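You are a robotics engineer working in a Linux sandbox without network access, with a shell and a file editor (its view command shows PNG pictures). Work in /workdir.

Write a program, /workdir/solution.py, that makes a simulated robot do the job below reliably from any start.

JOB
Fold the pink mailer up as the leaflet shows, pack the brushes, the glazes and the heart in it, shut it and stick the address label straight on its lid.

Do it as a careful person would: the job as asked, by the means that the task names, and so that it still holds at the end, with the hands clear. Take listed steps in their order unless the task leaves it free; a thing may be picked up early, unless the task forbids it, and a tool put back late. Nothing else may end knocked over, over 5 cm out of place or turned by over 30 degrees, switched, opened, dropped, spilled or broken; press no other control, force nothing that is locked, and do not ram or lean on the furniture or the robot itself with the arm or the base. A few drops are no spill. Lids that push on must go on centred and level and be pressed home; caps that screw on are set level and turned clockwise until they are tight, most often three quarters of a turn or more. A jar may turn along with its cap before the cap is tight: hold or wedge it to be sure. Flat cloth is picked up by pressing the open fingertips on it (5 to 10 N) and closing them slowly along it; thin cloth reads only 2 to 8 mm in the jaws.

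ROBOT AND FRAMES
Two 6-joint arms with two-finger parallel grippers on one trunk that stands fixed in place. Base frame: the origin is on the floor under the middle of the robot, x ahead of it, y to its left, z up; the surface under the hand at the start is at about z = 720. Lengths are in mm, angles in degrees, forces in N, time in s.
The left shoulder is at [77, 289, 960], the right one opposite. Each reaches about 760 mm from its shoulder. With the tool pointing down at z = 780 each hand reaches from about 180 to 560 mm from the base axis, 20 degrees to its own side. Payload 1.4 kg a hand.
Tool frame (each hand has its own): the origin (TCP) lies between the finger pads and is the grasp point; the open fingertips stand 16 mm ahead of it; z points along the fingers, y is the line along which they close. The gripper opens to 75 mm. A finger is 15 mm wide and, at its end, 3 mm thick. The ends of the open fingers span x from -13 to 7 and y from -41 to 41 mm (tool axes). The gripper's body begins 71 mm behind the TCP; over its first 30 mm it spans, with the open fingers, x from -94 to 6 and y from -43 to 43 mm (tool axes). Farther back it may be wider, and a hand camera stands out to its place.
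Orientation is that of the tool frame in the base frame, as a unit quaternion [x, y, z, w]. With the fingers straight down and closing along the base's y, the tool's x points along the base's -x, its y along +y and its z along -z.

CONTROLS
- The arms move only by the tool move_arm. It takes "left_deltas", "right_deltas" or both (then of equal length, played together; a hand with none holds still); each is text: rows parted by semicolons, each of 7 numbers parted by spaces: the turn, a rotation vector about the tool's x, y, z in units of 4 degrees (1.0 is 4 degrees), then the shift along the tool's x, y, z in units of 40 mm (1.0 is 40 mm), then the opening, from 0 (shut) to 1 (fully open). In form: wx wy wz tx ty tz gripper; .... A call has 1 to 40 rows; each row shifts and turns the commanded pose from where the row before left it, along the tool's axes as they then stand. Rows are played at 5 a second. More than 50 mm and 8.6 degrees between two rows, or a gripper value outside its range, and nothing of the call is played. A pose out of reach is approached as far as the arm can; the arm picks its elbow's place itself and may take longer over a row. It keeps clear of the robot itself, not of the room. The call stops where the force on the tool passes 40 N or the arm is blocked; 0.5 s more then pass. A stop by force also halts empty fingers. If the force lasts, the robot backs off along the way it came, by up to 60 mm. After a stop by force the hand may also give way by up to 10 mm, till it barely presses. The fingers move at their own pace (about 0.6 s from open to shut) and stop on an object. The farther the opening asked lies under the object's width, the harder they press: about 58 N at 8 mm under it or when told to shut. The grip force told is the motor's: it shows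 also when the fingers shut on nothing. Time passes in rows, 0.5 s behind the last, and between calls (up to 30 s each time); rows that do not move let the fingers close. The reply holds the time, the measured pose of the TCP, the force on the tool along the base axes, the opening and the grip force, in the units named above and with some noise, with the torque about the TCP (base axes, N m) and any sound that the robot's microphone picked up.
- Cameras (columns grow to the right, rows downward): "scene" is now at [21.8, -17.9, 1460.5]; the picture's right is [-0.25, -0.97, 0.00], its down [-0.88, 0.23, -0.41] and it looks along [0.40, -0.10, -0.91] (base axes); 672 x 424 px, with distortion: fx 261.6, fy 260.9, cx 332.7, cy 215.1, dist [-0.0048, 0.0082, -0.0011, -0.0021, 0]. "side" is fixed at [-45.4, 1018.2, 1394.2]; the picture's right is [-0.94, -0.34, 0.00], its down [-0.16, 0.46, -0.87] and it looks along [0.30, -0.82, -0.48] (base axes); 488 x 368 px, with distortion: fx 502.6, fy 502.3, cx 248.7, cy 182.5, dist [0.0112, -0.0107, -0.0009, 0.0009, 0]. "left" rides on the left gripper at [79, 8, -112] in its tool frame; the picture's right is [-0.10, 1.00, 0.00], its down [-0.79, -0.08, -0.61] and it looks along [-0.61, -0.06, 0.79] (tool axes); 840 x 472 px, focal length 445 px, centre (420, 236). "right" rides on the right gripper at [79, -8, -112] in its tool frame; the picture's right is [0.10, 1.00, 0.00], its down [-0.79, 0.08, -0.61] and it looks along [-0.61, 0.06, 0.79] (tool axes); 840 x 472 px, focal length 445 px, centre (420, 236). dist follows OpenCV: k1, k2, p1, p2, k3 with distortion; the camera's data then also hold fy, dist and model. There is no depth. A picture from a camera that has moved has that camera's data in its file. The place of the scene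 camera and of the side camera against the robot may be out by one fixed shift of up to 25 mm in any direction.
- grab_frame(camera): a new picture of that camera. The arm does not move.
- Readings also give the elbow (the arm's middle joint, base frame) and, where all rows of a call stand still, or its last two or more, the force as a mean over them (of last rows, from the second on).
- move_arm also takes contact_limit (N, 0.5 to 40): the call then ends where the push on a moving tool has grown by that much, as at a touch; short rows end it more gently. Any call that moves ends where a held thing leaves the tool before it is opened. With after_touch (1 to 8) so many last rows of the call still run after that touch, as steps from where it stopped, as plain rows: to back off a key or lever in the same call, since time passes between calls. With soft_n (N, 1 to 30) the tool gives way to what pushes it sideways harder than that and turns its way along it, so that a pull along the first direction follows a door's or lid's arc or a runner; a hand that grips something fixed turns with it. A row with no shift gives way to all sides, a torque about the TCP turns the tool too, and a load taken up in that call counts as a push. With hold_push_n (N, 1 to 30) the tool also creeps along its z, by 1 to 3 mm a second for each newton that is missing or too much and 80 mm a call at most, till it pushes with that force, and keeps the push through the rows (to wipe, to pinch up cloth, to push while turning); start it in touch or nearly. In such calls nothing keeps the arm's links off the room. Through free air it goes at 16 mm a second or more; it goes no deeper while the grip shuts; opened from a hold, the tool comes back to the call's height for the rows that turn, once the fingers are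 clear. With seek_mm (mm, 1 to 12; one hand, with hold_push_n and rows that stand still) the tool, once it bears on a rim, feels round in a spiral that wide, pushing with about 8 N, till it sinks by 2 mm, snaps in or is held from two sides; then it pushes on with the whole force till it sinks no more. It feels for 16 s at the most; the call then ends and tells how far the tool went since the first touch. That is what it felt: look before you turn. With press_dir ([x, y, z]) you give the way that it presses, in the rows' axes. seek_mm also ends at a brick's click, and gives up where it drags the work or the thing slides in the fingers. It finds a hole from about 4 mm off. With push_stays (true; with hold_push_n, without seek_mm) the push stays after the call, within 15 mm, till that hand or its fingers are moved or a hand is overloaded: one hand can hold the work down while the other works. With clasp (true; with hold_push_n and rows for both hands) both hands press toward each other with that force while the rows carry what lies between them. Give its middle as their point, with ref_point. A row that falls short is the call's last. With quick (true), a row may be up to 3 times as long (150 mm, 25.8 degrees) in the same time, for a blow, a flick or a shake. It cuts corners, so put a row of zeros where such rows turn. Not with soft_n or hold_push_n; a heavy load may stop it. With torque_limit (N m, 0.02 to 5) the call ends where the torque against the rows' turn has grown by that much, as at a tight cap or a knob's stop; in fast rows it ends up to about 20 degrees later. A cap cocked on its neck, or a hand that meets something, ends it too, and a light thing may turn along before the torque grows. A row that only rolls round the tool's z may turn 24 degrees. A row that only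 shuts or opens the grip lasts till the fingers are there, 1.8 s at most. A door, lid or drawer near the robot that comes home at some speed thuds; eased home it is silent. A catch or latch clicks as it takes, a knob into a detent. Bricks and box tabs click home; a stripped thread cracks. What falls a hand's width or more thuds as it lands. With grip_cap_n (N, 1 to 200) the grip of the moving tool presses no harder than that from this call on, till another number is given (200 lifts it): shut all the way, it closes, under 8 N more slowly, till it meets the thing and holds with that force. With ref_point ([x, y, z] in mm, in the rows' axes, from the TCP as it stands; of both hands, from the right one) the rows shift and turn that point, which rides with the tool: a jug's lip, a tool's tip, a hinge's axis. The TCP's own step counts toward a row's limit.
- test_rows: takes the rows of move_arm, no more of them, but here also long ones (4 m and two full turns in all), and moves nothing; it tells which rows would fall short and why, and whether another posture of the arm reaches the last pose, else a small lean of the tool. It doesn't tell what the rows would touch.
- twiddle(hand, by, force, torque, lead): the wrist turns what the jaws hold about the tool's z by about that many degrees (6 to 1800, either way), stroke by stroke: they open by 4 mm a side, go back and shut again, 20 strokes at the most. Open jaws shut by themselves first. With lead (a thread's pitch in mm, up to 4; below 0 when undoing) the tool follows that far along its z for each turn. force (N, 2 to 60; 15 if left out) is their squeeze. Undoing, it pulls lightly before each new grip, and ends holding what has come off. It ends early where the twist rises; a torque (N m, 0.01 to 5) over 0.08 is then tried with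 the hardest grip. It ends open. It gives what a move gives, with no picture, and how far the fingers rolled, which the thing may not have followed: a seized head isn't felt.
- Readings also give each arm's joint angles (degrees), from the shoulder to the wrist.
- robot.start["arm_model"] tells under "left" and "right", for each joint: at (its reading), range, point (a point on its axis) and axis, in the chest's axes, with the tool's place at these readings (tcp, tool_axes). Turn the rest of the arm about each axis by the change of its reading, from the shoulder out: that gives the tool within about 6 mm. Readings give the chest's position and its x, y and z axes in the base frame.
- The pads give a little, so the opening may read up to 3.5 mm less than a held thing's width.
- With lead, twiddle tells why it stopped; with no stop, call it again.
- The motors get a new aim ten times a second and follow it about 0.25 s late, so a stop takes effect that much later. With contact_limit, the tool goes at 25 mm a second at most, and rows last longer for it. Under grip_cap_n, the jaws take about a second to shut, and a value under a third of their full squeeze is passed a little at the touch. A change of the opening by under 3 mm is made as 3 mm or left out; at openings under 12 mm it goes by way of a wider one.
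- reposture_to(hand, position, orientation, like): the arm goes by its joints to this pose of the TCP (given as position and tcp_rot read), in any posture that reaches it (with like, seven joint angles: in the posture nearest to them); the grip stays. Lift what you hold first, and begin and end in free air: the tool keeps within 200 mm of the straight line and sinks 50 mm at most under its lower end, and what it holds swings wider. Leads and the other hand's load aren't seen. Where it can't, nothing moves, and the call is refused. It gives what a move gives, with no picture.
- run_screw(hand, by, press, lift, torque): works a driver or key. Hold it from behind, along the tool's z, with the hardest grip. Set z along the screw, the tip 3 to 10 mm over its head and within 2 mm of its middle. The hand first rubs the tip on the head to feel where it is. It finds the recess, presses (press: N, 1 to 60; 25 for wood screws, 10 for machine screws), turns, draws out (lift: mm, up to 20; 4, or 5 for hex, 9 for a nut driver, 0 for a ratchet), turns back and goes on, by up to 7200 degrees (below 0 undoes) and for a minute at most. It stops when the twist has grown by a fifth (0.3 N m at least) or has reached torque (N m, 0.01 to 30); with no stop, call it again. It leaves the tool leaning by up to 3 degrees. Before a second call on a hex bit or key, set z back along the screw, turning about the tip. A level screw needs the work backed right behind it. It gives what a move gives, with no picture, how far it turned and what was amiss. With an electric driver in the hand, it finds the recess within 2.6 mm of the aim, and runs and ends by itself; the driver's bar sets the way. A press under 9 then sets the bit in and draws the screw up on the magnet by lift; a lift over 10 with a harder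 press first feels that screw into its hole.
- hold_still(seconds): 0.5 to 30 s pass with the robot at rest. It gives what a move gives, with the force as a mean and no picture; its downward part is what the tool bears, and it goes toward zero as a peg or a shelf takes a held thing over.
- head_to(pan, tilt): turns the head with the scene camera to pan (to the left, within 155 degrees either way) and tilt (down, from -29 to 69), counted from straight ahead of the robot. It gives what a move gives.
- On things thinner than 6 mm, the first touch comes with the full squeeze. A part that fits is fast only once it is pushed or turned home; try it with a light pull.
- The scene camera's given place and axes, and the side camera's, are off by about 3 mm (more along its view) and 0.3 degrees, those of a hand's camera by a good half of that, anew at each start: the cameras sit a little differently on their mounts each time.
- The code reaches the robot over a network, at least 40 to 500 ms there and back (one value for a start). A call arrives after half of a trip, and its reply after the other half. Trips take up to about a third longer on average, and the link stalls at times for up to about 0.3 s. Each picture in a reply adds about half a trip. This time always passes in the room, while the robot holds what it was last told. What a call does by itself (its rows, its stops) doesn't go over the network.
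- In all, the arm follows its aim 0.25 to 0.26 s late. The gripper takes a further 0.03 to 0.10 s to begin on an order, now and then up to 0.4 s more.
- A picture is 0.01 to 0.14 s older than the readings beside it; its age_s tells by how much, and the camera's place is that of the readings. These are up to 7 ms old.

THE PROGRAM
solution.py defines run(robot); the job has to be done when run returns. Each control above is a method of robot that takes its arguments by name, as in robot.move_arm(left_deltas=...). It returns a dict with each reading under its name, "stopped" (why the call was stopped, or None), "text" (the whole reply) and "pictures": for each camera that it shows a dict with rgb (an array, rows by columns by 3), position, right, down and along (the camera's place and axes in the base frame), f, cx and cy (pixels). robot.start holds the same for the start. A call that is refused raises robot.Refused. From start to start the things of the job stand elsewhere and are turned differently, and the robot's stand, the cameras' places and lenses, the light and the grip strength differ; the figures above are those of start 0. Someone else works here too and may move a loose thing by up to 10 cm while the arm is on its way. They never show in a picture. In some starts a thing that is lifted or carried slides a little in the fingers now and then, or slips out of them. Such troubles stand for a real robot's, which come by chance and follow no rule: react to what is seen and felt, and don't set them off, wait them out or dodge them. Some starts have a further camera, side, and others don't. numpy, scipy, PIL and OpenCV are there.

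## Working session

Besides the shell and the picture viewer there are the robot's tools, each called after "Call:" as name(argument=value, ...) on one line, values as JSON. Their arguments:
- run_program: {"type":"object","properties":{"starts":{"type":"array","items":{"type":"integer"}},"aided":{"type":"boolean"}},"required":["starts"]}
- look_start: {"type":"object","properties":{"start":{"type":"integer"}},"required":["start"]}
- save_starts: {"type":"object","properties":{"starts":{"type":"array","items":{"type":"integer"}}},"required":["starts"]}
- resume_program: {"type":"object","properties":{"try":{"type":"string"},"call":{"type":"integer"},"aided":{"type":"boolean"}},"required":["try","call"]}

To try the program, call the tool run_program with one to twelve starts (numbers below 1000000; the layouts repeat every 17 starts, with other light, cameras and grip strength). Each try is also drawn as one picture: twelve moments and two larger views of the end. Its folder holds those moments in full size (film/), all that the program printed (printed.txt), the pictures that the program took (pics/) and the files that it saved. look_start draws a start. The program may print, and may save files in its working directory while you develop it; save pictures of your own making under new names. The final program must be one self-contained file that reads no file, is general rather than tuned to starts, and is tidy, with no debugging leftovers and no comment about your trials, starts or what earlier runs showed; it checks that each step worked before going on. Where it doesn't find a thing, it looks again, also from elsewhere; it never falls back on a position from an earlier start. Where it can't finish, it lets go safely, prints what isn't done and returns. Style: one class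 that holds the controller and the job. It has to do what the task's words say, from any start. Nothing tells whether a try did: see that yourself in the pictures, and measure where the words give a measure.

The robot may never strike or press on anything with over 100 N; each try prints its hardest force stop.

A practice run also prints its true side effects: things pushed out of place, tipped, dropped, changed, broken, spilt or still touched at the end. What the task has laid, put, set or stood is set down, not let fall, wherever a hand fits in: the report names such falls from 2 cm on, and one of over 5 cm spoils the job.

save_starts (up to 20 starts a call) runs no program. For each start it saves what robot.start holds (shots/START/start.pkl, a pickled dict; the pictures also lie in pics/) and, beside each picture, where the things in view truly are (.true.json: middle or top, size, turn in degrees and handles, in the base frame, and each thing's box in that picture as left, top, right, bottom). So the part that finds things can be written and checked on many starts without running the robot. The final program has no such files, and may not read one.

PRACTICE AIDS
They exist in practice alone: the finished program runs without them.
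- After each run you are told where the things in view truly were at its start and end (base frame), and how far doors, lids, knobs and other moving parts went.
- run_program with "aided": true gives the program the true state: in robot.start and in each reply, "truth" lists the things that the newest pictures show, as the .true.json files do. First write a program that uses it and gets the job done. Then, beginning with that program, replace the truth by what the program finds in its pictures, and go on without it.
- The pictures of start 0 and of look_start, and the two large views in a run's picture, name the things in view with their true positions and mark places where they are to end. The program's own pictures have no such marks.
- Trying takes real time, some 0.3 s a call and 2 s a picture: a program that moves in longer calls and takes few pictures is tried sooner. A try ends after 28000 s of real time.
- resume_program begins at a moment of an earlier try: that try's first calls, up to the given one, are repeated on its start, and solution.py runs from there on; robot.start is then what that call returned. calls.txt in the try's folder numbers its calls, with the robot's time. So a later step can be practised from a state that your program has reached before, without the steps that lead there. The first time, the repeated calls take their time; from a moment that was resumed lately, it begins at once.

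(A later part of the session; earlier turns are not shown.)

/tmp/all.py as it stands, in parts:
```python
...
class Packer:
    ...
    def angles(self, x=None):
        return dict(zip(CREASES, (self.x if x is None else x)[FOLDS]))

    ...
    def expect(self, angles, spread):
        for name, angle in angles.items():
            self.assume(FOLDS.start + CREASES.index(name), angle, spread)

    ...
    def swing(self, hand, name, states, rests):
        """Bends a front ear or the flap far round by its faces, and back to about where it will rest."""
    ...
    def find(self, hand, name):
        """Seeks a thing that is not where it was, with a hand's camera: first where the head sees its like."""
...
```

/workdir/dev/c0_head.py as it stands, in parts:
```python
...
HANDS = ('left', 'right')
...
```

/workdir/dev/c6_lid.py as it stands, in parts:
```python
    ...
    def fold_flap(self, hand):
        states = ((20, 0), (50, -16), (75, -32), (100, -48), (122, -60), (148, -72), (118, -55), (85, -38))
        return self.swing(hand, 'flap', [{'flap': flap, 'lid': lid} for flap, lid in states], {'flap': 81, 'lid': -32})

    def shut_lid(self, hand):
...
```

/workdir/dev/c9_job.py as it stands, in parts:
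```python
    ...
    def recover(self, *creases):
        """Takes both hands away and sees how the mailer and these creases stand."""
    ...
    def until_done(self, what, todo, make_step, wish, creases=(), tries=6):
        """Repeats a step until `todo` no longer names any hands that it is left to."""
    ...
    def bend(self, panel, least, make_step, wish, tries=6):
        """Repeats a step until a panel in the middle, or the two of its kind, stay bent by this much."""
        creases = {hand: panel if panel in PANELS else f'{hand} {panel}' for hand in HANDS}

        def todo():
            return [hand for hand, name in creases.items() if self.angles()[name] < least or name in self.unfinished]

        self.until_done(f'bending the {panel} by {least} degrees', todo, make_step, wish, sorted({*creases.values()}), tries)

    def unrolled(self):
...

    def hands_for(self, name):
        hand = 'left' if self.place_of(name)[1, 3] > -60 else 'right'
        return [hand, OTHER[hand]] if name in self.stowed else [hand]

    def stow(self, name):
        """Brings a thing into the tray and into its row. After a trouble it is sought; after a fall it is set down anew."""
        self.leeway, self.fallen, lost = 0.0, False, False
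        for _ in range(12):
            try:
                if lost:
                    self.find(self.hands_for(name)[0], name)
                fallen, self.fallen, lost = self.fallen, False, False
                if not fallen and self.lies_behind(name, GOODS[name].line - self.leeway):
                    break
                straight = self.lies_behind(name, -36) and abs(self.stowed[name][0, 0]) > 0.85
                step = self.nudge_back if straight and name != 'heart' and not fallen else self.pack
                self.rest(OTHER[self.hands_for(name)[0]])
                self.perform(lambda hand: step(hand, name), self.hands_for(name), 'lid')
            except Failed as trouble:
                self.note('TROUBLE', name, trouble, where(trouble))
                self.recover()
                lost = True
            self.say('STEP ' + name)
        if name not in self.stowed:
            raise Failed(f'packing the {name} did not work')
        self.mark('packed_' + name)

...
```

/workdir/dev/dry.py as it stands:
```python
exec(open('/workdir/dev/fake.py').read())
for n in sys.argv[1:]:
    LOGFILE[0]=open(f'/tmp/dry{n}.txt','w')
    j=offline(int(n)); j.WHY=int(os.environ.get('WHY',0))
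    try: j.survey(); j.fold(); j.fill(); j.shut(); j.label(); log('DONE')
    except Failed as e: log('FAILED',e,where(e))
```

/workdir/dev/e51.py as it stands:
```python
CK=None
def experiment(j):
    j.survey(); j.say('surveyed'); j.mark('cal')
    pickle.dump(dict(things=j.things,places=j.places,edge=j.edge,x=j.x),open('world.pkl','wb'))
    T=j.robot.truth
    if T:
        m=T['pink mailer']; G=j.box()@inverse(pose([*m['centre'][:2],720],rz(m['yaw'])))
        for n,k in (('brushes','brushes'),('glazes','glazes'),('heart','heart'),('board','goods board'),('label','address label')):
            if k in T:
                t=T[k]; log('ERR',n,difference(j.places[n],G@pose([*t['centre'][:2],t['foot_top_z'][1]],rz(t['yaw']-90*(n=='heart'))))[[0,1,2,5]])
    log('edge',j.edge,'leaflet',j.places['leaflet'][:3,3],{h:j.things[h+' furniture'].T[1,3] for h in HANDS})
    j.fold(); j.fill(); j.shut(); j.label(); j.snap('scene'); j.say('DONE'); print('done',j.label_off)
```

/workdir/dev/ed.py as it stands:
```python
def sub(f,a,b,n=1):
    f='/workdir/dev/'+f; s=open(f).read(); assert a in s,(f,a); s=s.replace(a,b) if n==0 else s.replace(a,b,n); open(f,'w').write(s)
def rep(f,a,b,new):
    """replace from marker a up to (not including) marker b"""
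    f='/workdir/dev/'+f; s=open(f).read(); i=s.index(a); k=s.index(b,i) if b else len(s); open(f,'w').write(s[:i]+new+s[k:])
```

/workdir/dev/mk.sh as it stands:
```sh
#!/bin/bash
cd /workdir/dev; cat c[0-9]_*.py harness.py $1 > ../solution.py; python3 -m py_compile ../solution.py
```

```bash
cd /workdir/dev; cat > /tmp/p2.py <<'E'
from ed import *
sub('c6_lid.py','''        states = ((20, 0), (50, -16), (75, -32), (100, -48), (122, -60), (148, -72), (118, -55), (85, -38))
        return self.swing(hand, 'flap', [{'flap': flap, 'lid': lid} for flap, lid in states], {'flap': 81, 'lid': -32})
''','''        """Bends the flap in and, by it, the lid back."""
        begun = max(self.angles()['flap'], 20), self.angles()['lid']
        states = [{'flap': flap, 'lid': lid} for flap, lid in (*np.linspace(begun, (148, -72), 6), (118, -55), (85, -38))]
        yield from self.swing(hand, 'flap', states, {'flap': 81, 'lid': -32})
        if self.angles()['lid'] > -15:      # the tray has given way instead, so the flap has not gone far either
            self.expect({'flap': 60}, 15)
''')
sub('c9_job.py','''        self.until_done(f'bending the {panel} by {least} degrees', todo, make_step, wish, sorted({*creases.values()}), tries)
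''','''        watched = sorted({*creases.values(), *['lid'] * (panel == 'flap')})
        self.until_done(f'bending the {panel} by {least} degrees', todo, make_step, wish, watched, tries)
''')
sub('c9_job.py','''            try:
                if lost:
                    self.find(''','''            try:
                if self.angles()['lid'] > -15:
                    self.until_done('opening the lid', lambda: HANDS * (self.angles()['lid'] > -15), self.fold_flap, 'lid',
                                    ('flap', 'lid'), tries=2)
                if lost:
                    self.find(''')
sub('c9_job.py','''                self.recover()
                lost = True''','''                self.recover('lid')
                lost = True''')
E
PYTHONPATH=. python3 /tmp/p2.py; grep -n "^HANDS\|^PINCH" c0_head.py; sed -n '/def rehearse/,/def perform/p' c4_plan.py | head -40; cat dryall.sh
```

```text
13:HANDS = ('left', 'right')
21:PINCH = 56.0                        # the opening with which the fingers come down over a standing panel
    def rehearse(self, step, place, least):
        """Plans a step as if the mailer stood at a place. Returns the room in it, or -9 if that is under `least`."""
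        here, goals = self.x[BOX].copy(), {hand: arm.goal for hand, arm in self.arms.items()}
        motion, self.x[BOX], self.room, self.least = self.box(place) @ inverse(self.box()), place, 9.0, least
        try:
            if self.carrier:
                arm = self.arms[self.carrier]
                arm.goal = motion @ arm.goal
                if np.abs(place - here).max() > 0:
                    self.choose(self.carrier, lambda _: [arm.goal], [(0, 0, 0)], [dict(opening=CARD, ignore=PANELS)])
            next(step)
            return self.room
        except Failed:
            return -9.0
        finally:
            self.x[BOX], self.least = here, 0.1
            for hand, arm in self.arms.items():
                arm.goal = goals[hand]

    def free_ways(self, hands, wish):
        """Ways along which the mailer can be slid, each with a hand; the most promising ones come first."""
        liked, scales, spots = WISHES[wish]
        here, poses = self.x[BOX].copy(), panel_poses(self.angles())
        rim = np.concatenate([apply(poses[name], RIMS[name][0][::3]) for name in PANELS])
        solids = [solid for name, solid in self.things.items() if name != 'label']

        def gap(place):
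            T = self.box(place)
            return min(apply(T, [(-98, -59, 0), (98, -59, 0)])[:, 0].min() - self.edge + 8,
                       *[distance(solid, apply(T, rim)).min() for solid in solids])

        found = []
        for place in self.random.uniform((270, -260, -148), (500, 150, -32), (8000, 3)):
            for hand in hands:
                best = liked if hand == 'left' else (*liked[:2], -180 - liked[2])
                cost = (((place - best) / scales) ** 2).sum() + (((place - here) / (300, 300, 90)) ** 2).sum()
                points = apply(self.box(place), [(SIDE[hand] * X, Y, 70) for X, Y, _, _ in spots])
                short = np.maximum([spot[2] for spot in spots] - points[:, 0], 0)
                shoulders = [self.arms[hand if spot[0] > 0 else OTHER[hand]].base for spot in spots]
                far = np.linalg.norm((points - shoulders)[:, :2], axis=1) - [spot[3] for spot in spots]
#!/bin/bash
# dryall.sh layouts...   (two at a time, in the background)
cd /workdir/dev; rm -f /tmp/dry*.txt /tmp/dryerr*
printf '%s\n' "$@" | WHY=1 OMP_NUM_THREADS=1 xargs -P2 -I{} sh -c 'timeout 500 python3 dry.py {} > /tmp/dryerr{} 2>&1'
for n in "$@"; do echo "== $n $(grep STEP /tmp/dry$n.txt | tail -1 | cut -c1-90) $(tail -1 /tmp/dry$n.txt | cut -c1-60) $(tail -n1 /tmp/dryerr$n | cut -c1-150)"; grep -E "TROUBLE" /tmp/dry$n.txt | cut -c1-150 | uniq -c | head -3; done
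```

```bash
cd /workdir/dev; cat > /tmp/p3.py <<'E'
from ed import *
sub('c9_job.py','''                if self.angles()['lid'] > -15:
                    self.until_done('opening the lid', lambda: HANDS * (self.angles()['lid'] > -15), self.fold_flap, 'lid',
                                    ('flap', 'lid'), tries=2)
''','''                self.open_lid()
''')
sub('c9_job.py','''    def hands_for(self, name):''','''    def open_lid(self):
        """Bends the lid back, out of the way of the packing, if it has come forward."""
        with suppress(Failed):
            self.until_done('opening the lid', lambda: HANDS if self.angles()['lid'] > -15 else [], self.fold_flap, 'lid',
                            ('flap', 'lid'), tries=1)

    def hands_for(self, name):''')
E
PYTHONPATH=. python3 /tmp/p3.py; cd ..; bash dev/dryall.sh 4 3
```

```text
== 4 STEP pressing the label on t1056 cpu 184 [384.7 -29.5 -92.5] DONE 
== 3 STEP pressing the label on t1070 cpu 167 [389.2 -64.1 -86.7] DONE 
```

```bash
cd /workdir; bash dev/mk.sh e51.py; wc -l solution.py
```

```text
2860 solution.py
```

Call:
run_program(starts=[122,140,156,157,159,173,174,176,190,191,127,128], aided=true)

```text
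start 122: the program ran to its end; ended at 1837 s after 784 calls; force stops 0; side effects: none; picture: runs/100_start122/film.png
truly, at the start (base frame, mm): pink mailer middle [310.0, -84.0, 721.0], turned -59.0 degrees; brushes middle [257.0, 235.0, 738.0], turned 176.0 degrees; pink mailer inside top [314.0, -82.0, 723.0], turned -59.0 degrees; glazes middle [261.0, 310.0, 739.0], turned -179.0 degrees; heart middle [244.0, 387.0, 738.0], turned 172.0 degrees; address label middle [289.0, -422.0, 795.0], turned -89.0 degrees; pink mailer left back ear middle [323.0, 66.0, 721.0], turned to 0.0 degrees (shut 90.0, open 0.0); pink mailer front wall middle [233.0, -131.0, 721.0], turned to 0.0 degrees (shut 90.0, open 0.0); pink mailer left outer wall middle [243.0, 27.0, 721.0], turned to -0.0 degrees (shut 90.0, open 0.0); pink mailer left inner wall middle [207.0, 86.0, 721.0], turned to 0.0 degrees (shut 90.0, open 0.0); pink mailer left lid wing middle [407.0, 104.0, 721.0], turned to 0.0 degrees (shut 90.0, open 0.0); pink mailer left front ear middle [171.0, -27.0, 721.0], turned to -0.0 degrees (shut 90.0, open 0.0); pink mailer left wall top middle [225.0, 57.0, 721.0], turned to -0.0 degrees (shut 90.0, open 0.0); pink mailer back wall middle [388.0, -37.0, 721.0], turned to -0.0 degrees (shut 90.0, open 0.0); goods board middle [261.0, 310.0, 725.0], turned 178.0 degrees; pink mailer right outer wall middle [378.0, -195.0, 721.0], turned to -0.0 degrees (shut 90.0, open 0.0)
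truly, at the end (base frame, mm): pink mailer middle [430.0, -67.0, 721.0], turned -91.0 degrees; brushes middle [473.0, -59.0, 731.0], turned -91.0 degrees; pink mailer inside top [434.0, -67.0, 723.0], turned -91.0 degrees; glazes middle [446.0, -65.0, 732.0], turned -90.0 degrees; heart middle [408.0, -70.0, 731.0], turned 90.0 degrees; address label middle [433.0, -89.0, 784.0], turned -90.0 degrees; label feeder middle [334.0, -421.0, 757.0], turned -89.0 degrees; goods board middle [261.0, 310.0, 725.0], turned 178.0 degrees; pink mailer right wall top middle [429.0, -162.0, 784.0], turned to 91.7 degrees (shut 90.0, open 0.0); pink mailer right front ear middle [396.0, -162.0, 752.0], turned to 89.8 degrees (shut 90.0, open 0.0); pink mailer right outer wall middle [429.0, -166.0, 753.0], turned to 89.6 degrees (shut 90.0, open 0.0); pink mailer right inner wall middle [429.0, -158.0, 753.0], turned to 87.6 degrees (shut 90.0, open 0.0); pink mailer right lid wing middle [430.0, -153.0, 759.0], turned to 92.0 degrees (shut 90.0, open 0.0); pink mailer right back ear middle [461.0, -162.0, 751.0], turned to 89.8 degrees (shut 90.0, open 0.0); order tray middle [630.0, 780.0, 915.0], turned -90.0 degrees
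truly, parts that move: pink mailer left back ear turns from 90 (shut) to 0 (open) degrees: 0 at the start, 0 to 172 on the way, 89.5 at the end; pink mailer front wall turns from 90 (shut) to 0 (open) degrees: 0 at the start, 0 to 138 on the way, 89.3 at the end; pink mailer left outer wall turns from 90 (shut) to 0 (open) degrees: -0 at the start, -0 to 90.5 on the way, 89.6 at the end; pink mailer left inner wall turns from 90 (shut) to 0 (open) degrees: 0 at the start, 0 to 107.1 on the way, 87 at the end; pink mailer left lid wing turns from 90 (shut) to 0 (open) degrees: 0 at the start, 0 to 161.9 on the way, 93.6 at the end; pink mailer left front ear turns from 90 (shut) to 0 (open) degrees: -0 at the start, -4.8 to 159.3 on the way, 89.5 at the end; pink mailer left wall top turns from 90 (shut) to 0 (open) degrees: -0 at the start, -0.2 to 98.2 on the way, 92.4 at the end; pink mailer back wall turns from 90 (shut) to 0 (open) degrees: -0 at the start, -0.2 to 91.2 on the way, 91.1 at the end
done (np.float64(2.5496606717717785), np.float64(8.351426438651644e-17))

start 140: the program ran to its end; ended at 1894 s after 813 calls; force stops 1, the hardest at 160 N; side effects: none; picture: runs/100_start140/film.png
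truly, at the start (base frame, mm): pink mailer middle [225.0, 38.0, 721.0], turned -92.0 degrees; brushes middle [341.0, 430.0, 738.0], turned -91.0 degrees; pink mailer inside top [228.0, 38.0, 723.0], turned -92.0 degrees; glazes middle [266.0, 429.0, 739.0], turned -86.0 degrees; heart middle [191.0, 407.0, 738.0], turned -95.0 degrees; address label middle [285.0, -314.0, 795.0], turned -108.0 degrees; pink mailer back wall middle [315.0, 34.0, 721.0], turned to -0.0 degrees (shut 90.0, open 0.0); goods board middle [266.0, 429.0, 725.0], turned -89.0 degrees; pink mailer right back ear middle [308.0, -87.0, 721.0], turned to -0.0 degrees (shut 90.0, open 0.0); pink mailer lid middle [404.0, 30.0, 721.0], turned to 0.0 degrees (shut 90.0, open 0.0); pink mailer left back ear middle [319.0, 155.0, 721.0], turned to 0.0 degrees (shut 90.0, open 0.0); pink mailer right outer wall middle [219.0, -92.0, 721.0], turned to -0.0 degrees (shut 90.0, open 0.0); pink mailer front wall middle [134.0, 42.0, 721.0], turned to 0.0 degrees (shut 90.0, open 0.0); pink mailer left outer wall middle [230.0, 168.0, 721.0], turned to -0.0 degrees (shut 90.0, open 0.0); pink mailer left inner wall middle [233.0, 237.0, 721.0], turned to 0.0 degrees (shut 90.0, open 0.0); pink mailer right lid wing middle [400.0, -80.0, 721.0], turned to 0.0 degrees (shut 90.0, open 0.0)
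truly, at the end (base frame, mm): pink mailer middle [410.0, -45.0, 721.0], turned -90.0 degrees; brushes middle [452.0, -37.0, 731.0], turned 90.0 degrees; pink mailer inside top [414.0, -45.0, 723.0], turned -90.0 degrees; glazes middle [425.0, -40.0, 732.0], turned 90.0 degrees; heart middle [387.0, -46.0, 731.0], turned -91.0 degrees; address label middle [412.0, -73.0, 784.0], turned -89.0 degrees; goods board middle [266.0, 429.0, 725.0], turned -89.0 degrees; label feeder middle [328.0, -328.0, 757.0], turned -108.0 degrees; pink mailer right wall top middle [410.0, -140.0, 785.0], turned to 88.7 degrees (shut 90.0, open 0.0); pink mailer right front ear middle [377.0, -140.0, 752.0], turned to 89.5 degrees (shut 90.0, open 0.0); pink mailer right outer wall middle [410.0, -143.0, 753.0], turned to 89.6 degrees (shut 90.0, open 0.0); pink mailer right inner wall middle [410.0, -136.0, 754.0], turned to 90.6 degrees (shut 90.0, open 0.0); pink mailer right lid wing middle [410.0, -131.0, 759.0], turned to 91.0 degrees (shut 90.0, open 0.0); pink mailer right back ear middle [442.0, -140.0, 751.0], turned to 89.6 degrees (shut 90.0, open 0.0)
truly, parts that move: pink mailer back wall turns from 90 (shut) to 0 (open) degrees: -0 at the start, -0.1 to 91.2 on the way, 91.1 at the end; pink mailer right back ear turns from 90 (shut) to 0 (open) degrees: -0 at the start, -0 to 172 on the way, 89.6 at the end; pink mailer lid turns from 90 (shut) to 0 (open) degrees: 0 at the start, -52.5 to 91.2 on the way, 91.2 at the end; pink mailer left back ear turns from 90 (shut) to 0 (open) degrees: 0 at the start, 0 to 172 on the way, 89.5 at the end; pink mailer right outer wall turns from 90 (shut) to 0 (open) degrees: -0 at the start, -0.1 to 92 on the way, 89.6 at the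 end; pink mailer front wall turns from 90 (shut) to 0 (open) degrees: 0 at the start, 0 to 139.7 on the way, 89.3 at the end; pink mailer left outer wall turns from 90 (shut) to 0 (open) degrees: -0 at the start, -0.1 to 90.5 on the way, 89.6 at the end; pink mailer left inner wall turns from 90 (shut) to 0 (open) degrees: 0 at the start, 0 to 107.8 on the way, 86.8 at the end
done (np.float64(3.9020308428518997), np.float64(0.4999999999999995))

start 156: the program ran to its end; ended at 1945 s after 721 calls; force stops 0; side effects: none; picture: runs/100_start156/film.png
truly, at the start (base frame, mm): pink mailer middle [310.0, -84.0, 721.0], turned -59.0 degrees; brushes middle [257.0, 235.0, 738.0], turned 176.0 degrees; pink mailer inside top [314.0, -82.0, 723.0], turned -59.0 degrees; glazes middle [261.0, 310.0, 739.0], turned -179.0 degrees; heart middle [244.0, 387.0, 738.0], turned 172.0 degrees; address label middle [289.0, -422.0, 795.0], turned -89.0 degrees; goods board middle [261.0, 310.0, 725.0], turned 178.0 degrees; pink mailer left lid wing middle [407.0, 104.0, 721.0], turned to 0.0 degrees (shut 90.0, open 0.0); pink mailer front wall middle [233.0, -131.0, 721.0], turned to 0.0 degrees (shut 90.0, open 0.0); pink mailer left back ear middle [323.0, 66.0, 721.0], turned to 0.0 degrees (shut 90.0, open 0.0); pink mailer left outer wall middle [243.0, 27.0, 721.0], turned to -0.0 degrees (shut 90.0, open 0.0); pink mailer left front ear middle [171.0, -27.0, 721.0], turned to -0.0 degrees (shut 90.0, open 0.0); pink mailer back wall middle [388.0, -37.0, 721.0], turned to -0.0 degrees (shut 90.0, open 0.0); pink mailer left wall top middle [225.0, 57.0, 721.0], turned to -0.0 degrees (shut 90.0, open 0.0); pink mailer left inner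 wall middle [207.0, 86.0, 721.0], turned to 0.0 degrees (shut 90.0, open 0.0); pink mailer right outer wall middle [378.0, -195.0, 721.0], turned to -0.0 degrees (shut 90.0, open 0.0)
truly, at the end (base frame, mm): pink mailer middle [439.0, 17.0, 721.0], turned -92.0 degrees; brushes middle [483.0, 17.0, 731.0], turned 88.0 degrees; pink mailer inside top [443.0, 17.0, 723.0], turned -92.0 degrees; glazes middle [456.0, 19.0, 732.0], turned -92.0 degrees; heart middle [227.0, 328.0, 738.0], turned 171.0 degrees; address label middle [289.0, -422.0, 795.0], turned -89.0 degrees; goods board middle [261.0, 310.0, 725.0], turned 178.0 degrees; label feeder middle [334.0, -421.0, 757.0], turned -89.0 degrees; pink mailer left front ear middle [409.0, 113.0, 752.0], turned to 89.5 degrees (shut 90.0, open 0.0); pink mailer left wall top middle [442.0, 112.0, 784.0], turned to 91.9 degrees (shut 90.0, open 0.0); pink mailer left outer wall middle [442.0, 115.0, 753.0], turned to 89.6 degrees (shut 90.0, open 0.0); pink mailer left inner wall middle [442.0, 108.0, 753.0], turned to 87.4 degrees (shut 90.0, open 0.0); pink mailer left back ear middle [475.0, 111.0, 752.0], turned to 89.5 degrees (shut 90.0, open 0.0); pink mailer left lid wing middle [515.0, 100.0, 846.0], turned to 93.4 degrees (shut 90.0, open 0.0); pink mailer front wall middle [380.0, 19.0, 753.0], turned to 89.5 degrees (shut 90.0, open 0.0); pink mailer tuck flap middle [543.0, 14.0, 898.0], turned to 82.7 degrees (shut 90.0, open 0.0)
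truly, parts that move: pink mailer left lid wing turns from 90 (shut) to 0 (open) degrees: 0 at the start, 0 to 156.6 on the way, 93.4 at the end; pink mailer front wall turns from 90 (shut) to 0 (open) degrees: 0 at the start, 0 to 138.8 on the way, 89.5 at the end; pink mailer left back ear turns from 90 (shut) to 0 (open) degrees: 0 at the start, 0 to 172 on the way, 89.5 at the end; pink mailer left outer wall turns from 90 (shut) to 0 (open) degrees: -0 at the start, -0.1 to 91.8 on the way, 89.6 at the end; pink mailer left front ear turns from 90 (shut) to 0 (open) degrees: -0 at the start, -6 to 160.7 on the way, 89.5 at the end; pink mailer back wall turns from 90 (shut) to 0 (open) degrees: -0 at the start, -0 to 91.2 on the way, 89.3 at the end; pink mailer left wall top turns from 90 (shut) to 0 (open) degrees: -0 at the start, -5 to 92.2 on the way, 91.9 at the end; pink mailer left inner wall turns from 90 (shut) to 0 (open) degrees: 0 at the start, 0 to 111.1 on the way, 87.4 at the end
too many troubles

start 157: the program ran to its end; ended at 1908 s after 771 calls; force stops 1, the hardest at 40 N; side effects: none; picture: runs/100_start157/film.png
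truly, at the start (base frame, mm): pink mailer middle [224.0, 38.0, 721.0], turned -92.0 degrees; brushes middle [341.0, 431.0, 738.0], turned -91.0 degrees; pink mailer inside top [228.0, 38.0, 723.0], turned -92.0 degrees; glazes middle [266.0, 429.0, 739.0], turned -86.0 degrees; heart middle [190.0, 407.0, 738.0], turned -95.0 degrees; address label middle [285.0, -314.0, 795.0], turned -108.0 degrees; pink mailer back wall middle [315.0, 34.0, 721.0], turned to -0.0 degrees (shut 90.0, open 0.0); pink mailer right back ear middle [308.0, -87.0, 721.0], turned to -0.0 degrees (shut 90.0, open 0.0); pink mailer right outer wall middle [219.0, -91.0, 721.0], turned to -0.0 degrees (shut 90.0, open 0.0); pink mailer left inner wall middle [233.0, 237.0, 721.0], turned to 0.0 degrees (shut 90.0, open 0.0); pink mailer lid middle [404.0, 31.0, 721.0], turned to 0.0 degrees (shut 90.0, open 0.0); goods board middle [266.0, 429.0, 725.0], turned -89.0 degrees; pink mailer left back ear middle [319.0, 156.0, 721.0], turned to 0.0 degrees (shut 90.0, open 0.0); pink mailer front wall middle [134.0, 42.0, 721.0], turned to 0.0 degrees (shut 90.0, open 0.0); pink mailer left wall top middle [232.0, 203.0, 721.0], turned to 0.0 degrees (shut 90.0, open 0.0); pink mailer right wall top middle [217.0, -126.0, 721.0], turned to 0.0 degrees (shut 90.0, open 0.0)
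truly, at the end (base frame, mm): pink mailer middle [425.0, 41.0, 721.0], turned -91.0 degrees; brushes middle [468.0, 45.0, 731.0], turned 89.0 degrees; pink mailer inside top [429.0, 41.0, 723.0], turned -91.0 degrees; glazes middle [441.0, 44.0, 732.0], turned 88.0 degrees; heart middle [190.0, 407.0, 738.0], turned -95.0 degrees; address label middle [285.0, -314.0, 795.0], turned -108.0 degrees; goods board middle [266.0, 429.0, 725.0], turned -89.0 degrees; label feeder middle [328.0, -328.0, 757.0], turned -108.0 degrees; pink mailer left front ear middle [394.0, 137.0, 752.0], turned to 89.5 degrees (shut 90.0, open 0.0); pink mailer left wall top middle [427.0, 136.0, 785.0], turned to 90.3 degrees (shut 90.0, open 0.0); pink mailer left outer wall middle [427.0, 140.0, 753.0], turned to 89.6 degrees (shut 90.0, open 0.0); pink mailer left inner wall middle [427.0, 132.0, 753.0], turned to 89.1 degrees (shut 90.0, open 0.0); pink mailer left back ear middle [460.0, 136.0, 752.0], turned to 89.5 degrees (shut 90.0, open 0.0); pink mailer left lid wing middle [499.0, 126.0, 846.0], turned to 91.9 degrees (shut 90.0, open 0.0); pink mailer front wall middle [366.0, 42.0, 753.0], turned to 89.5 degrees (shut 90.0, open 0.0); pink mailer lid middle [517.0, 39.0, 832.0], turned to -33.2 degrees (shut 90.0, open 0.0)
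truly, parts that move: pink mailer back wall turns from 90 (shut) to 0 (open) degrees: -0 at the start, -0.1 to 91.2 on the way, 89.3 at the end; pink mailer right back ear turns from 90 (shut) to 0 (open) degrees: -0 at the start, -0 to 172 on the way, 89.6 at the end; pink mailer right outer wall turns from 90 (shut) to 0 (open) degrees: -0 at the start, -0 to 91.8 on the way, 89.6 at the end; pink mailer left inner wall turns from 90 (shut) to 0 (open) degrees: 0 at the start, 0 to 121.9 on the way, 89.1 at the end; pink mailer lid turns from 90 (shut) to 0 (open) degrees: 0 at the start, -59.3 to 2.6 on the way, -33.2 at the end; pink mailer left back ear turns from 90 (shut) to 0 (open) degrees: 0 at the start, 0 to 172 on the way, 89.5 at the end; pink mailer front wall turns from 90 (shut) to 0 (open) degrees: 0 at the start, 0 to 139.4 on the way, 89.5 at the end; pink mailer left wall top turns from 90 (shut) to 0 (open) degrees: 0 at the start, -0.3 to 90.5 on the way, 90.3 at the end
too many troubles

start 159: the program ran to its end; ended at 1768 s after 762 calls; force stops 0; side effects: none; picture: runs/100_start159/film.png
truly, at the start (base frame, mm): pink mailer middle [389.0, -146.0, 721.0], turned -160.0 degrees; brushes middle [417.0, 277.0, 738.0], turned -109.0 degrees; pink mailer inside top [391.0, -150.0, 723.0], turned -160.0 degrees; glazes middle [345.0, 299.0, 739.0], turned -104.0 degrees; heart middle [267.0, 301.0, 738.0], turned -113.0 degrees; address label middle [388.0, -496.0, 795.0], turned -112.0 degrees; pink mailer back wall middle [420.0, -231.0, 721.0], turned to -0.0 degrees (shut 90.0, open 0.0); pink mailer right outer wall middle [267.0, -190.0, 721.0], turned to -0.0 degrees (shut 90.0, open 0.0); pink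 mailer front wall middle [358.0, -61.0, 721.0], turned to 0.0 degrees (shut 90.0, open 0.0); pink mailer right back ear middle [306.0, -271.0, 721.0], turned to 0.0 degrees (shut 90.0, open 0.0); pink mailer right front ear middle [245.0, -104.0, 721.0], turned to -0.0 degrees (shut 90.0, open 0.0); pink mailer right wall top middle [234.0, -202.0, 721.0], turned to -0.0 degrees (shut 90.0, open 0.0); goods board middle [345.0, 299.0, 725.0], turned -107.0 degrees; pink mailer left outer wall middle [511.0, -101.0, 721.0], turned to -0.0 degrees (shut 90.0, open 0.0); pink mailer right inner wall middle [202.0, -214.0, 721.0], turned to -0.0 degrees (shut 90.0, open 0.0); pink mailer left back ear middle [534.0, -188.0, 721.0], turned to 0.0 degrees (shut 90.0, open 0.0)
truly, at the end (base frame, mm): pink mailer middle [411.0, -24.0, 721.0], turned -87.0 degrees; brushes middle [453.0, -21.0, 731.0], turned 93.0 degrees; pink mailer inside top [415.0, -24.0, 723.0], turned -87.0 degrees; glazes middle [426.0, -24.0, 732.0], turned 93.0 degrees; heart middle [389.0, -27.0, 731.0], turned 91.0 degrees; address label middle [412.0, -51.0, 784.0], turned -87.0 degrees; label feeder middle [430.0, -513.0, 757.0], turned -112.0 degrees; goods board middle [345.0, 299.0, 725.0], turned -107.0 degrees; pink mailer right wall top middle [416.0, -119.0, 785.0], turned to 89.9 degrees (shut 90.0, open 0.0); pink mailer right front ear middle [383.0, -121.0, 752.0], turned to 89.8 degrees (shut 90.0, open 0.0); pink mailer right outer wall middle [416.0, -123.0, 753.0], turned to 89.6 degrees (shut 90.0, open 0.0); pink mailer right inner wall middle [416.0, -116.0, 754.0], turned to 89.5 degrees (shut 90.0, open 0.0); pink mailer right lid wing middle [416.0, -111.0, 759.0],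 turned to 91.8 degrees (shut 90.0, open 0.0); pink mailer right back ear middle [448.0, -117.0, 751.0], turned to 90.0 degrees (shut 90.0, open 0.0)
truly, parts that move: pink mailer back wall turns from 90 (shut) to 0 (open) degrees: -0 at the start, -0.2 to 91.2 on the way, 91.2 at the end; pink mailer right outer wall turns from 90 (shut) to 0 (open) degrees: -0 at the start, -0 to 90.4 on the way, 89.6 at the end; pink mailer front wall turns from 90 (shut) to 0 (open) degrees: 0 at the start, 0 to 136.9 on the way, 89.2 at the end; pink mailer right back ear turns from 90 (shut) to 0 (open) degrees: 0 at the start, 0 to 172 on the way, 90 at the end; pink mailer right front ear turns from 90 (shut) to 0 (open) degrees: -0 at the start, -3.2 to 159.6 on the way, 89.8 at the end; pink mailer right wall top turns from 90 (shut) to 0 (open) degrees: -0 at the start, -0.3 to 98.2 on the way, 89.9 at the end; pink mailer left outer wall turns from 90 (shut) to 0 (open) degrees: -0 at the start, -0.6 to 92 on the way, 89.6 at the end; pink mailer right inner wall turns from 90 (shut) to 0 (open) degrees: -0 at the start, -0 to 110.1 on the way, 89.5 at the end
done (np.float64(3.9190748818716092), np.float64(1.4999999999999993))

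start 173: the program ran to its end; ended at 1811 s after 786 calls; force stops 0; side effects: none; picture: runs/100_start173/film.png
truly, at the start (base frame, mm): pink mailer middle [310.0, -84.0, 721.0], turned -59.0 degrees; brushes middle [257.0, 235.0, 738.0], turned 176.0 degrees; pink mailer inside top [314.0, -82.0, 723.0], turned -59.0 degrees; glazes middle [261.0, 310.0, 739.0], turned -179.0 degrees; heart middle [244.0, 387.0, 738.0], turned 172.0 degrees; address label middle [289.0, -422.0, 795.0], turned -89.0 degrees; pink mailer front wall middle [233.0, -131.0, 721.0], turned to 0.0 degrees (shut 90.0, open 0.0); goods board middle [261.0, 310.0, 725.0], turned 178.0 degrees; pink mailer left front ear middle [171.0, -27.0, 721.0], turned to -0.0 degrees (shut 90.0, open 0.0); pink mailer left outer wall middle [243.0, 27.0, 721.0], turned to -0.0 degrees (shut 90.0, open 0.0); pink mailer back wall middle [388.0, -37.0, 721.0], turned to -0.0 degrees (shut 90.0, open 0.0); pink mailer left inner wall middle [207.0, 86.0, 721.0], turned to 0.0 degrees (shut 90.0, open 0.0); pink mailer left wall top middle [225.0, 57.0, 721.0], turned to -0.0 degrees (shut 90.0, open 0.0); pink mailer left back ear middle [323.0, 66.0, 721.0], turned to 0.0 degrees (shut 90.0, open 0.0); pink mailer right front ear middle [297.0, -234.0, 721.0], turned to -0.0 degrees (shut 90.0, open 0.0); pink mailer right outer wall middle [378.0, -195.0, 721.0], turned to -0.0 degrees (shut 90.0, open 0.0)
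truly, at the end (base frame, mm): pink mailer middle [420.0, -32.0, 721.0], turned -89.0 degrees; brushes middle [463.0, -24.0, 731.0], turned -89.0 degrees; pink mailer inside top [424.0, -32.0, 723.0], turned -89.0 degrees; glazes middle [436.0, -26.0, 732.0], turned -89.0 degrees; heart middle [398.0, -29.0, 731.0], turned 89.0 degrees; address label middle [420.0, -55.0, 784.0], turned -90.0 degrees; label feeder middle [334.0, -421.0, 757.0], turned -89.0 degrees; goods board middle [261.0, 310.0, 725.0], turned 178.0 degrees; pink mailer right wall top middle [422.0, -127.0, 785.0], turned to 88.2 degrees (shut 90.0, open 0.0); pink mailer right front ear middle [389.0, -127.0, 752.0], turned to 89.9 degrees (shut 90.0, open 0.0); pink mailer right outer wall middle [422.0, -130.0, 753.0], turned to 89.6 degrees (shut 90.0, open 0.0); pink mailer right inner wall middle [422.0, -123.0, 754.0], turned to 91.1 degrees (shut 90.0, open 0.0); pink mailer right lid wing middle [422.0, -118.0, 759.0], turned to 91.8 degrees (shut 90.0, open 0.0); pink mailer right back ear middle [454.0, -126.0, 751.0], turned to 90.0 degrees (shut 90.0, open 0.0)
truly, parts that move: pink mailer front wall turns from 90 (shut) to 0 (open) degrees: 0 at the start, 0 to 138.9 on the way, 89.2 at the end; pink mailer left front ear turns from 90 (shut) to 0 (open) degrees: -0 at the start, -6.1 to 159.7 on the way, 89.5 at the end; pink mailer left outer wall turns from 90 (shut) to 0 (open) degrees: -0 at the start, -0.5 to 90.5 on the way, 89.6 at the end; pink mailer back wall turns from 90 (shut) to 0 (open) degrees: -0 at the start, -0.1 to 91.2 on the way, 91.2 at the end; pink mailer left inner wall turns from 90 (shut) to 0 (open) degrees: 0 at the start, 0 to 106.6 on the way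, 87.6 at the end; pink mailer left wall top turns from 90 (shut) to 0 (open) degrees: -0 at the start, -0.2 to 98.2 on the way, 91.7 at the end; pink mailer left back ear turns from 90 (shut) to 0 (open) degrees: 0 at the start, 0 to 172 on the way, 89.5 at the end; pink mailer right front ear turns from 90 (shut) to 0 (open) degrees: -0 at the start, -6.1 to 161 on the way, 89.9 at the end
done (np.float64(2.6595863869875944), np.float64(0.4999999999999999))

start 174: the program ran to its end; ended at 1833 s after 755 calls; force stops 0; side effects: none; picture: runs/100_start174/film.png
truly, at the start (base frame, mm): pink mailer middle [225.0, 38.0, 721.0], turned -92.0 degrees; brushes middle [341.0, 430.0, 738.0], turned -91.0 degrees; pink mailer inside top [228.0, 38.0, 723.0], turned -92.0 degrees; glazes middle [266.0, 429.0, 739.0], turned -86.0 degrees; heart middle [191.0, 407.0, 738.0], turned -95.0 degrees; address label middle [285.0, -314.0, 795.0], turned -108.0 degrees; pink mailer back wall middle [315.0, 34.0, 721.0], turned to -0.0 degrees (shut 90.0, open 0.0); pink mailer right back ear middle [308.0, -87.0, 721.0], turned to -0.0 degrees (shut 90.0, open 0.0); pink mailer lid middle [404.0, 30.0, 721.0], turned to 0.0 degrees (shut 90.0, open 0.0); pink mailer right outer wall middle [219.0, -92.0, 721.0], turned to -0.0 degrees (shut 90.0, open 0.0); goods board middle [266.0, 429.0, 725.0], turned -89.0 degrees; pink mailer left back ear middle [319.0, 155.0, 721.0], turned to 0.0 degrees (shut 90.0, open 0.0); pink mailer front wall middle [134.0, 42.0, 721.0], turned to 0.0 degrees (shut 90.0, open 0.0); pink mailer left outer wall middle [230.0, 168.0, 721.0], turned to -0.0 degrees (shut 90.0, open 0.0); pink mailer right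 lid wing middle [400.0, -80.0, 721.0], turned to 0.0 degrees (shut 90.0, open 0.0); pink mailer right wall top middle [217.0, -126.0, 721.0], turned to 0.0 degrees (shut 90.0, open 0.0)
truly, at the end (base frame, mm): pink mailer middle [413.0, -19.0, 721.0], turned -93.0 degrees; brushes middle [456.0, -19.0, 731.0], turned 87.0 degrees; pink mailer inside top [417.0, -19.0, 723.0], turned -93.0 degrees; glazes middle [429.0, -21.0, 732.0], turned 87.0 degrees; heart middle [391.0, -18.0, 731.0], turned -92.0 degrees; address label middle [417.0, -39.0, 784.0], turned -91.0 degrees; goods board middle [266.0, 429.0, 725.0], turned -89.0 degrees; label feeder middle [328.0, -328.0, 757.0], turned -108.0 degrees; pink mailer right wall top middle [409.0, -114.0, 784.0], turned to 93.1 degrees (shut 90.0, open 0.0); pink mailer right front ear middle [376.0, -112.0, 752.0], turned to 89.5 degrees (shut 90.0, open 0.0); pink mailer right outer wall middle [409.0, -117.0, 753.0], turned to 89.6 degrees (shut 90.0, open 0.0); pink mailer right inner wall middle [409.0, -110.0, 753.0], turned to 86.2 degrees (shut 90.0, open 0.0); pink mailer right lid wing middle [410.0, -104.0, 759.0], turned to 92.7 degrees (shut 90.0, open 0.0); pink mailer right back ear middle [441.0, -115.0, 751.0], turned to 89.5 degrees (shut 90.0, open 0.0)
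truly, parts that move: pink mailer back wall turns from 90 (shut) to 0 (open) degrees: -0 at the start, -0.1 to 91.2 on the way, 91.2 at the end; pink mailer right back ear turns from 90 (shut) to 0 (open) degrees: -0 at the start, -0 to 172 on the way, 89.5 at the end; pink mailer lid turns from 90 (shut) to 0 (open) degrees: 0 at the start, -59.4 to 91.1 on the way, 91.1 at the end; pink mailer right outer wall turns from 90 (shut) to 0 (open) degrees: -0 at the start, -0 to 90.5 on the way, 89.6 at the end; pink mailer left back ear turns from 90 (shut) to 0 (open) degrees: 0 at the start, 0 to 172 on the way, 89.5 at the end; pink mailer front wall turns from 90 (shut) to 0 (open) degrees: 0 at the start, 0 to 138.9 on the way, 89.2 at the end; pink mailer left outer wall turns from 90 (shut) to 0 (open) degrees: -0 at the start, -0.5 to 92 on the way, 89.6 at the end; pink mailer right lid wing turns from 90 (shut) to 0 (open) degrees: 0 at the start, 0 to 155.8 on the way, 92.7 at the end
done (np.float64(4.618477577272462), np.float64(1.0))

start 176: the program ran to its end; ended at 1683 s after 737 calls; force stops 0; side effects: none; picture: runs/100_start176/film.png
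truly, at the start (base frame, mm): pink mailer middle [389.0, -146.0, 721.0], turned -160.0 degrees; brushes middle [417.0, 277.0, 738.0], turned -109.0 degrees; pink mailer inside top [391.0, -150.0, 723.0], turned -160.0 degrees; glazes middle [345.0, 299.0, 739.0], turned -104.0 degrees; heart middle [267.0, 301.0, 738.0], turned -113.0 degrees; address label middle [388.0, -496.0, 795.0], turned -112.0 degrees; pink mailer right outer wall middle [267.0, -190.0, 721.0], turned to -0.0 degrees (shut 90.0, open 0.0); pink mailer back wall middle [420.0, -231.0, 721.0], turned to -0.0 degrees (shut 90.0, open 0.0); pink mailer right back ear middle [306.0, -271.0, 721.0], turned to 0.0 degrees (shut 90.0, open 0.0); pink mailer right wall top middle [234.0, -202.0, 721.0], turned to -0.0 degrees (shut 90.0, open 0.0); pink mailer front wall middle [358.0, -61.0, 721.0], turned to 0.0 degrees (shut 90.0, open 0.0); pink mailer right front ear middle [245.0, -104.0, 721.0], turned to -0.0 degrees (shut 90.0, open 0.0); pink mailer right inner wall middle [202.0, -214.0, 721.0], turned to -0.0 degrees (shut 90.0, open 0.0); pink mailer right lid wing middle [347.0, -353.0, 721.0], turned to 0.0 degrees (shut 90.0, open 0.0); pink mailer lid middle [451.0, -315.0, 721.0], turned to 0.0 degrees (shut 90.0, open 0.0); pink mailer left back ear middle [534.0, -188.0, 721.0], turned to 0.0 degrees (shut 90.0, open 0.0)
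truly, at the end (base frame, mm): pink mailer middle [408.0, -26.0, 721.0], turned -91.0 degrees; brushes middle [451.0, -25.0, 731.0], turned 90.0 degrees; pink mailer inside top [412.0, -26.0, 723.0], turned -91.0 degrees; glazes middle [424.0, -25.0, 732.0], turned 90.0 degrees; heart middle [387.0, -27.0, 731.0], turned 88.0 degrees; address label middle [411.0, -48.0, 784.0], turned -90.0 degrees; label feeder middle [430.0, -512.0, 757.0], turned -112.0 degrees; goods board middle [345.0, 299.0, 725.0], turned -107.0 degrees; pink mailer right wall top middle [407.0, -122.0, 784.0], turned to 91.6 degrees (shut 90.0, open 0.0); pink mailer right front ear middle [374.0, -121.0, 752.0], turned to 89.5 degrees (shut 90.0, open 0.0); pink mailer right outer wall middle [407.0, -125.0, 753.0], turned to 89.6 degrees (shut 90.0, open 0.0); pink mailer right inner wall middle [408.0, -118.0, 753.0], turned to 87.7 degrees (shut 90.0, open 0.0); pink mailer right lid wing middle [408.0, -113.0, 759.0], turned to 90.4 degrees (shut 90.0, open 0.0); pink mailer right back ear middle [440.0, -122.0, 751.0], turned to 89.6 degrees (shut 90.0, open 0.0)
truly, parts that move: pink mailer right outer wall turns from 90 (shut) to 0 (open) degrees: -0 at the start, -0 to 90.4 on the way, 89.6 at the end; pink mailer back wall turns from 90 (shut) to 0 (open) degrees: -0 at the start, -0 to 91.2 on the way, 91.2 at the end; pink mailer right back ear turns from 90 (shut) to 0 (open) degrees: 0 at the start, 0 to 172 on the way, 89.6 at the end; pink mailer right wall top turns from 90 (shut) to 0 (open) degrees: -0 at the start, -0.3 to 98.1 on the way, 91.6 at the end; pink mailer front wall turns from 90 (shut) to 0 (open) degrees: 0 at the start, 0 to 137.9 on the way, 89.2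 at the end; pink mailer right front ear turns from 90 (shut) to 0 (open) degrees: -0 at the start, -4.6 to 161.1 on the way, 89.5 at the end; pink mailer right inner wall turns from 90 (shut) to 0 (open) degrees: -0 at the start, -0 to 107.1 on the way, 87.7 at the end; pink mailer right lid wing turns from 90 (shut) to 0 (open) degrees: 0 at the start, 0 to 154.3 on the way, 90.4 at the end
done (np.float64(1.7418725467141372), np.float64(0.9999999999999994))

start 190: the program ran to its end; ended at 1760 s after 755 calls; force stops 1, the hardest at 43 N; side effects: none; picture: runs/100_start190/film.png
truly, at the start (base frame, mm): pink mailer middle [310.0, -84.0, 721.0], turned -59.0 degrees; brushes middle [257.0, 235.0, 738.0], turned 176.0 degrees; pink mailer inside top [314.0, -82.0, 723.0], turned -59.0 degrees; glazes middle [261.0, 310.0, 739.0], turned -179.0 degrees; heart middle [244.0, 387.0, 738.0], turned 172.0 degrees; address label middle [289.0, -422.0, 795.0], turned -89.0 degrees; pink mailer left lid wing middle [407.0, 104.0, 721.0], turned to 0.0 degrees (shut 90.0, open 0.0); pink mailer left back ear middle [323.0, 66.0, 721.0], turned to 0.0 degrees (shut 90.0, open 0.0); pink mailer front wall middle [233.0, -131.0, 721.0], turned to 0.0 degrees (shut 90.0, open 0.0); goods board middle [261.0, 310.0, 725.0], turned 178.0 degrees; pink mailer left outer wall middle [243.0, 27.0, 721.0], turned to -0.0 degrees (shut 90.0, open 0.0); pink mailer left inner wall middle [207.0, 86.0, 721.0], turned to 0.0 degrees (shut 90.0, open 0.0); pink mailer left front ear middle [171.0, -27.0, 721.0], turned to -0.0 degrees (shut 90.0, open 0.0); pink mailer left wall top middle [225.0, 57.0, 721.0], turned to -0.0 degrees (shut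 90.0, open 0.0); pink mailer back wall middle [388.0, -37.0, 721.0], turned to -0.0 degrees (shut 90.0, open 0.0); pink mailer lid middle [464.0, 9.0, 721.0], turned to 0.0 degrees (shut 90.0, open 0.0)
truly, at the end (base frame, mm): pink mailer middle [408.0, -84.0, 721.0], turned -91.0 degrees; brushes middle [451.0, -83.0, 731.0], turned -90.0 degrees; pink mailer inside top [412.0, -84.0, 723.0], turned -91.0 degrees; glazes middle [424.0, -80.0, 732.0], turned -90.0 degrees; heart middle [386.0, -84.0, 731.0], turned 90.0 degrees; address label middle [408.0, -109.0, 784.0], turned -90.0 degrees; label feeder middle [334.0, -421.0, 757.0], turned -89.0 degrees; goods board middle [261.0, 310.0, 725.0], turned 178.0 degrees; pink mailer right wall top middle [407.0, -179.0, 785.0], turned to 89.3 degrees (shut 90.0, open 0.0); pink mailer right front ear middle [374.0, -179.0, 752.0], turned to 89.9 degrees (shut 90.0, open 0.0); pink mailer right outer wall middle [407.0, -183.0, 753.0], turned to 89.6 degrees (shut 90.0, open 0.0); pink mailer right inner wall middle [407.0, -176.0, 754.0], turned to 90.0 degrees (shut 90.0, open 0.0); pink mailer right lid wing middle [408.0, -169.0, 759.0], turned to 94.8 degrees (shut 90.0, open 0.0); pink mailer right back ear middle [439.0, -179.0, 751.0], turned to 90.0 degrees (shut 90.0, open 0.0); pink mailer lid middle [409.0, -84.0, 782.0], turned to 91.1 degrees (shut 90.0, open 0.0); pink mailer front wall middle [349.0, -84.0, 753.0], turned to 89.2 degrees (shut 90.0, open 0.0)
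truly, parts that move: pink mailer left lid wing turns from 90 (shut) to 0 (open) degrees: 0 at the start, -1.4 to 156.5 on the way, 92.7 at the end; pink mailer left back ear turns from 90 (shut) to 0 (open) degrees: 0 at the start, 0 to 172 on the way, 89.5 at the end; pink mailer front wall turns from 90 (shut) to 0 (open) degrees: 0 at the start, 0 to 138 on the way, 89.2 at the end; pink mailer left outer wall turns from 90 (shut) to 0 (open) degrees: -0 at the start, -2.2 to 91.3 on the way, 89.6 at the end; pink mailer left inner wall turns from 90 (shut) to 0 (open) degrees: 0 at the start, 0 to 110.5 on the way, 89.8 at the end; pink mailer left front ear turns from 90 (shut) to 0 (open) degrees: -0 at the start, -4.7 to 159.9 on the way, 89.5 at the end; pink mailer left wall top turns from 90 (shut) to 0 (open) degrees: -0 at the start, -4.5 to 89.9 on the way, 89.5 at the end; pink mailer back wall turns from 90 (shut) to 0 (open) degrees: -0 at the start, -0.2 to 91.2 on the way, 91.2 at the end
done (np.float64(2.792393767161552), np.float64(0.4999999999999997))

start 191: the program ran to its end; ended at 1954 s after 758 calls; force stops 0; side effects: none; picture: runs/100_start191/film.png
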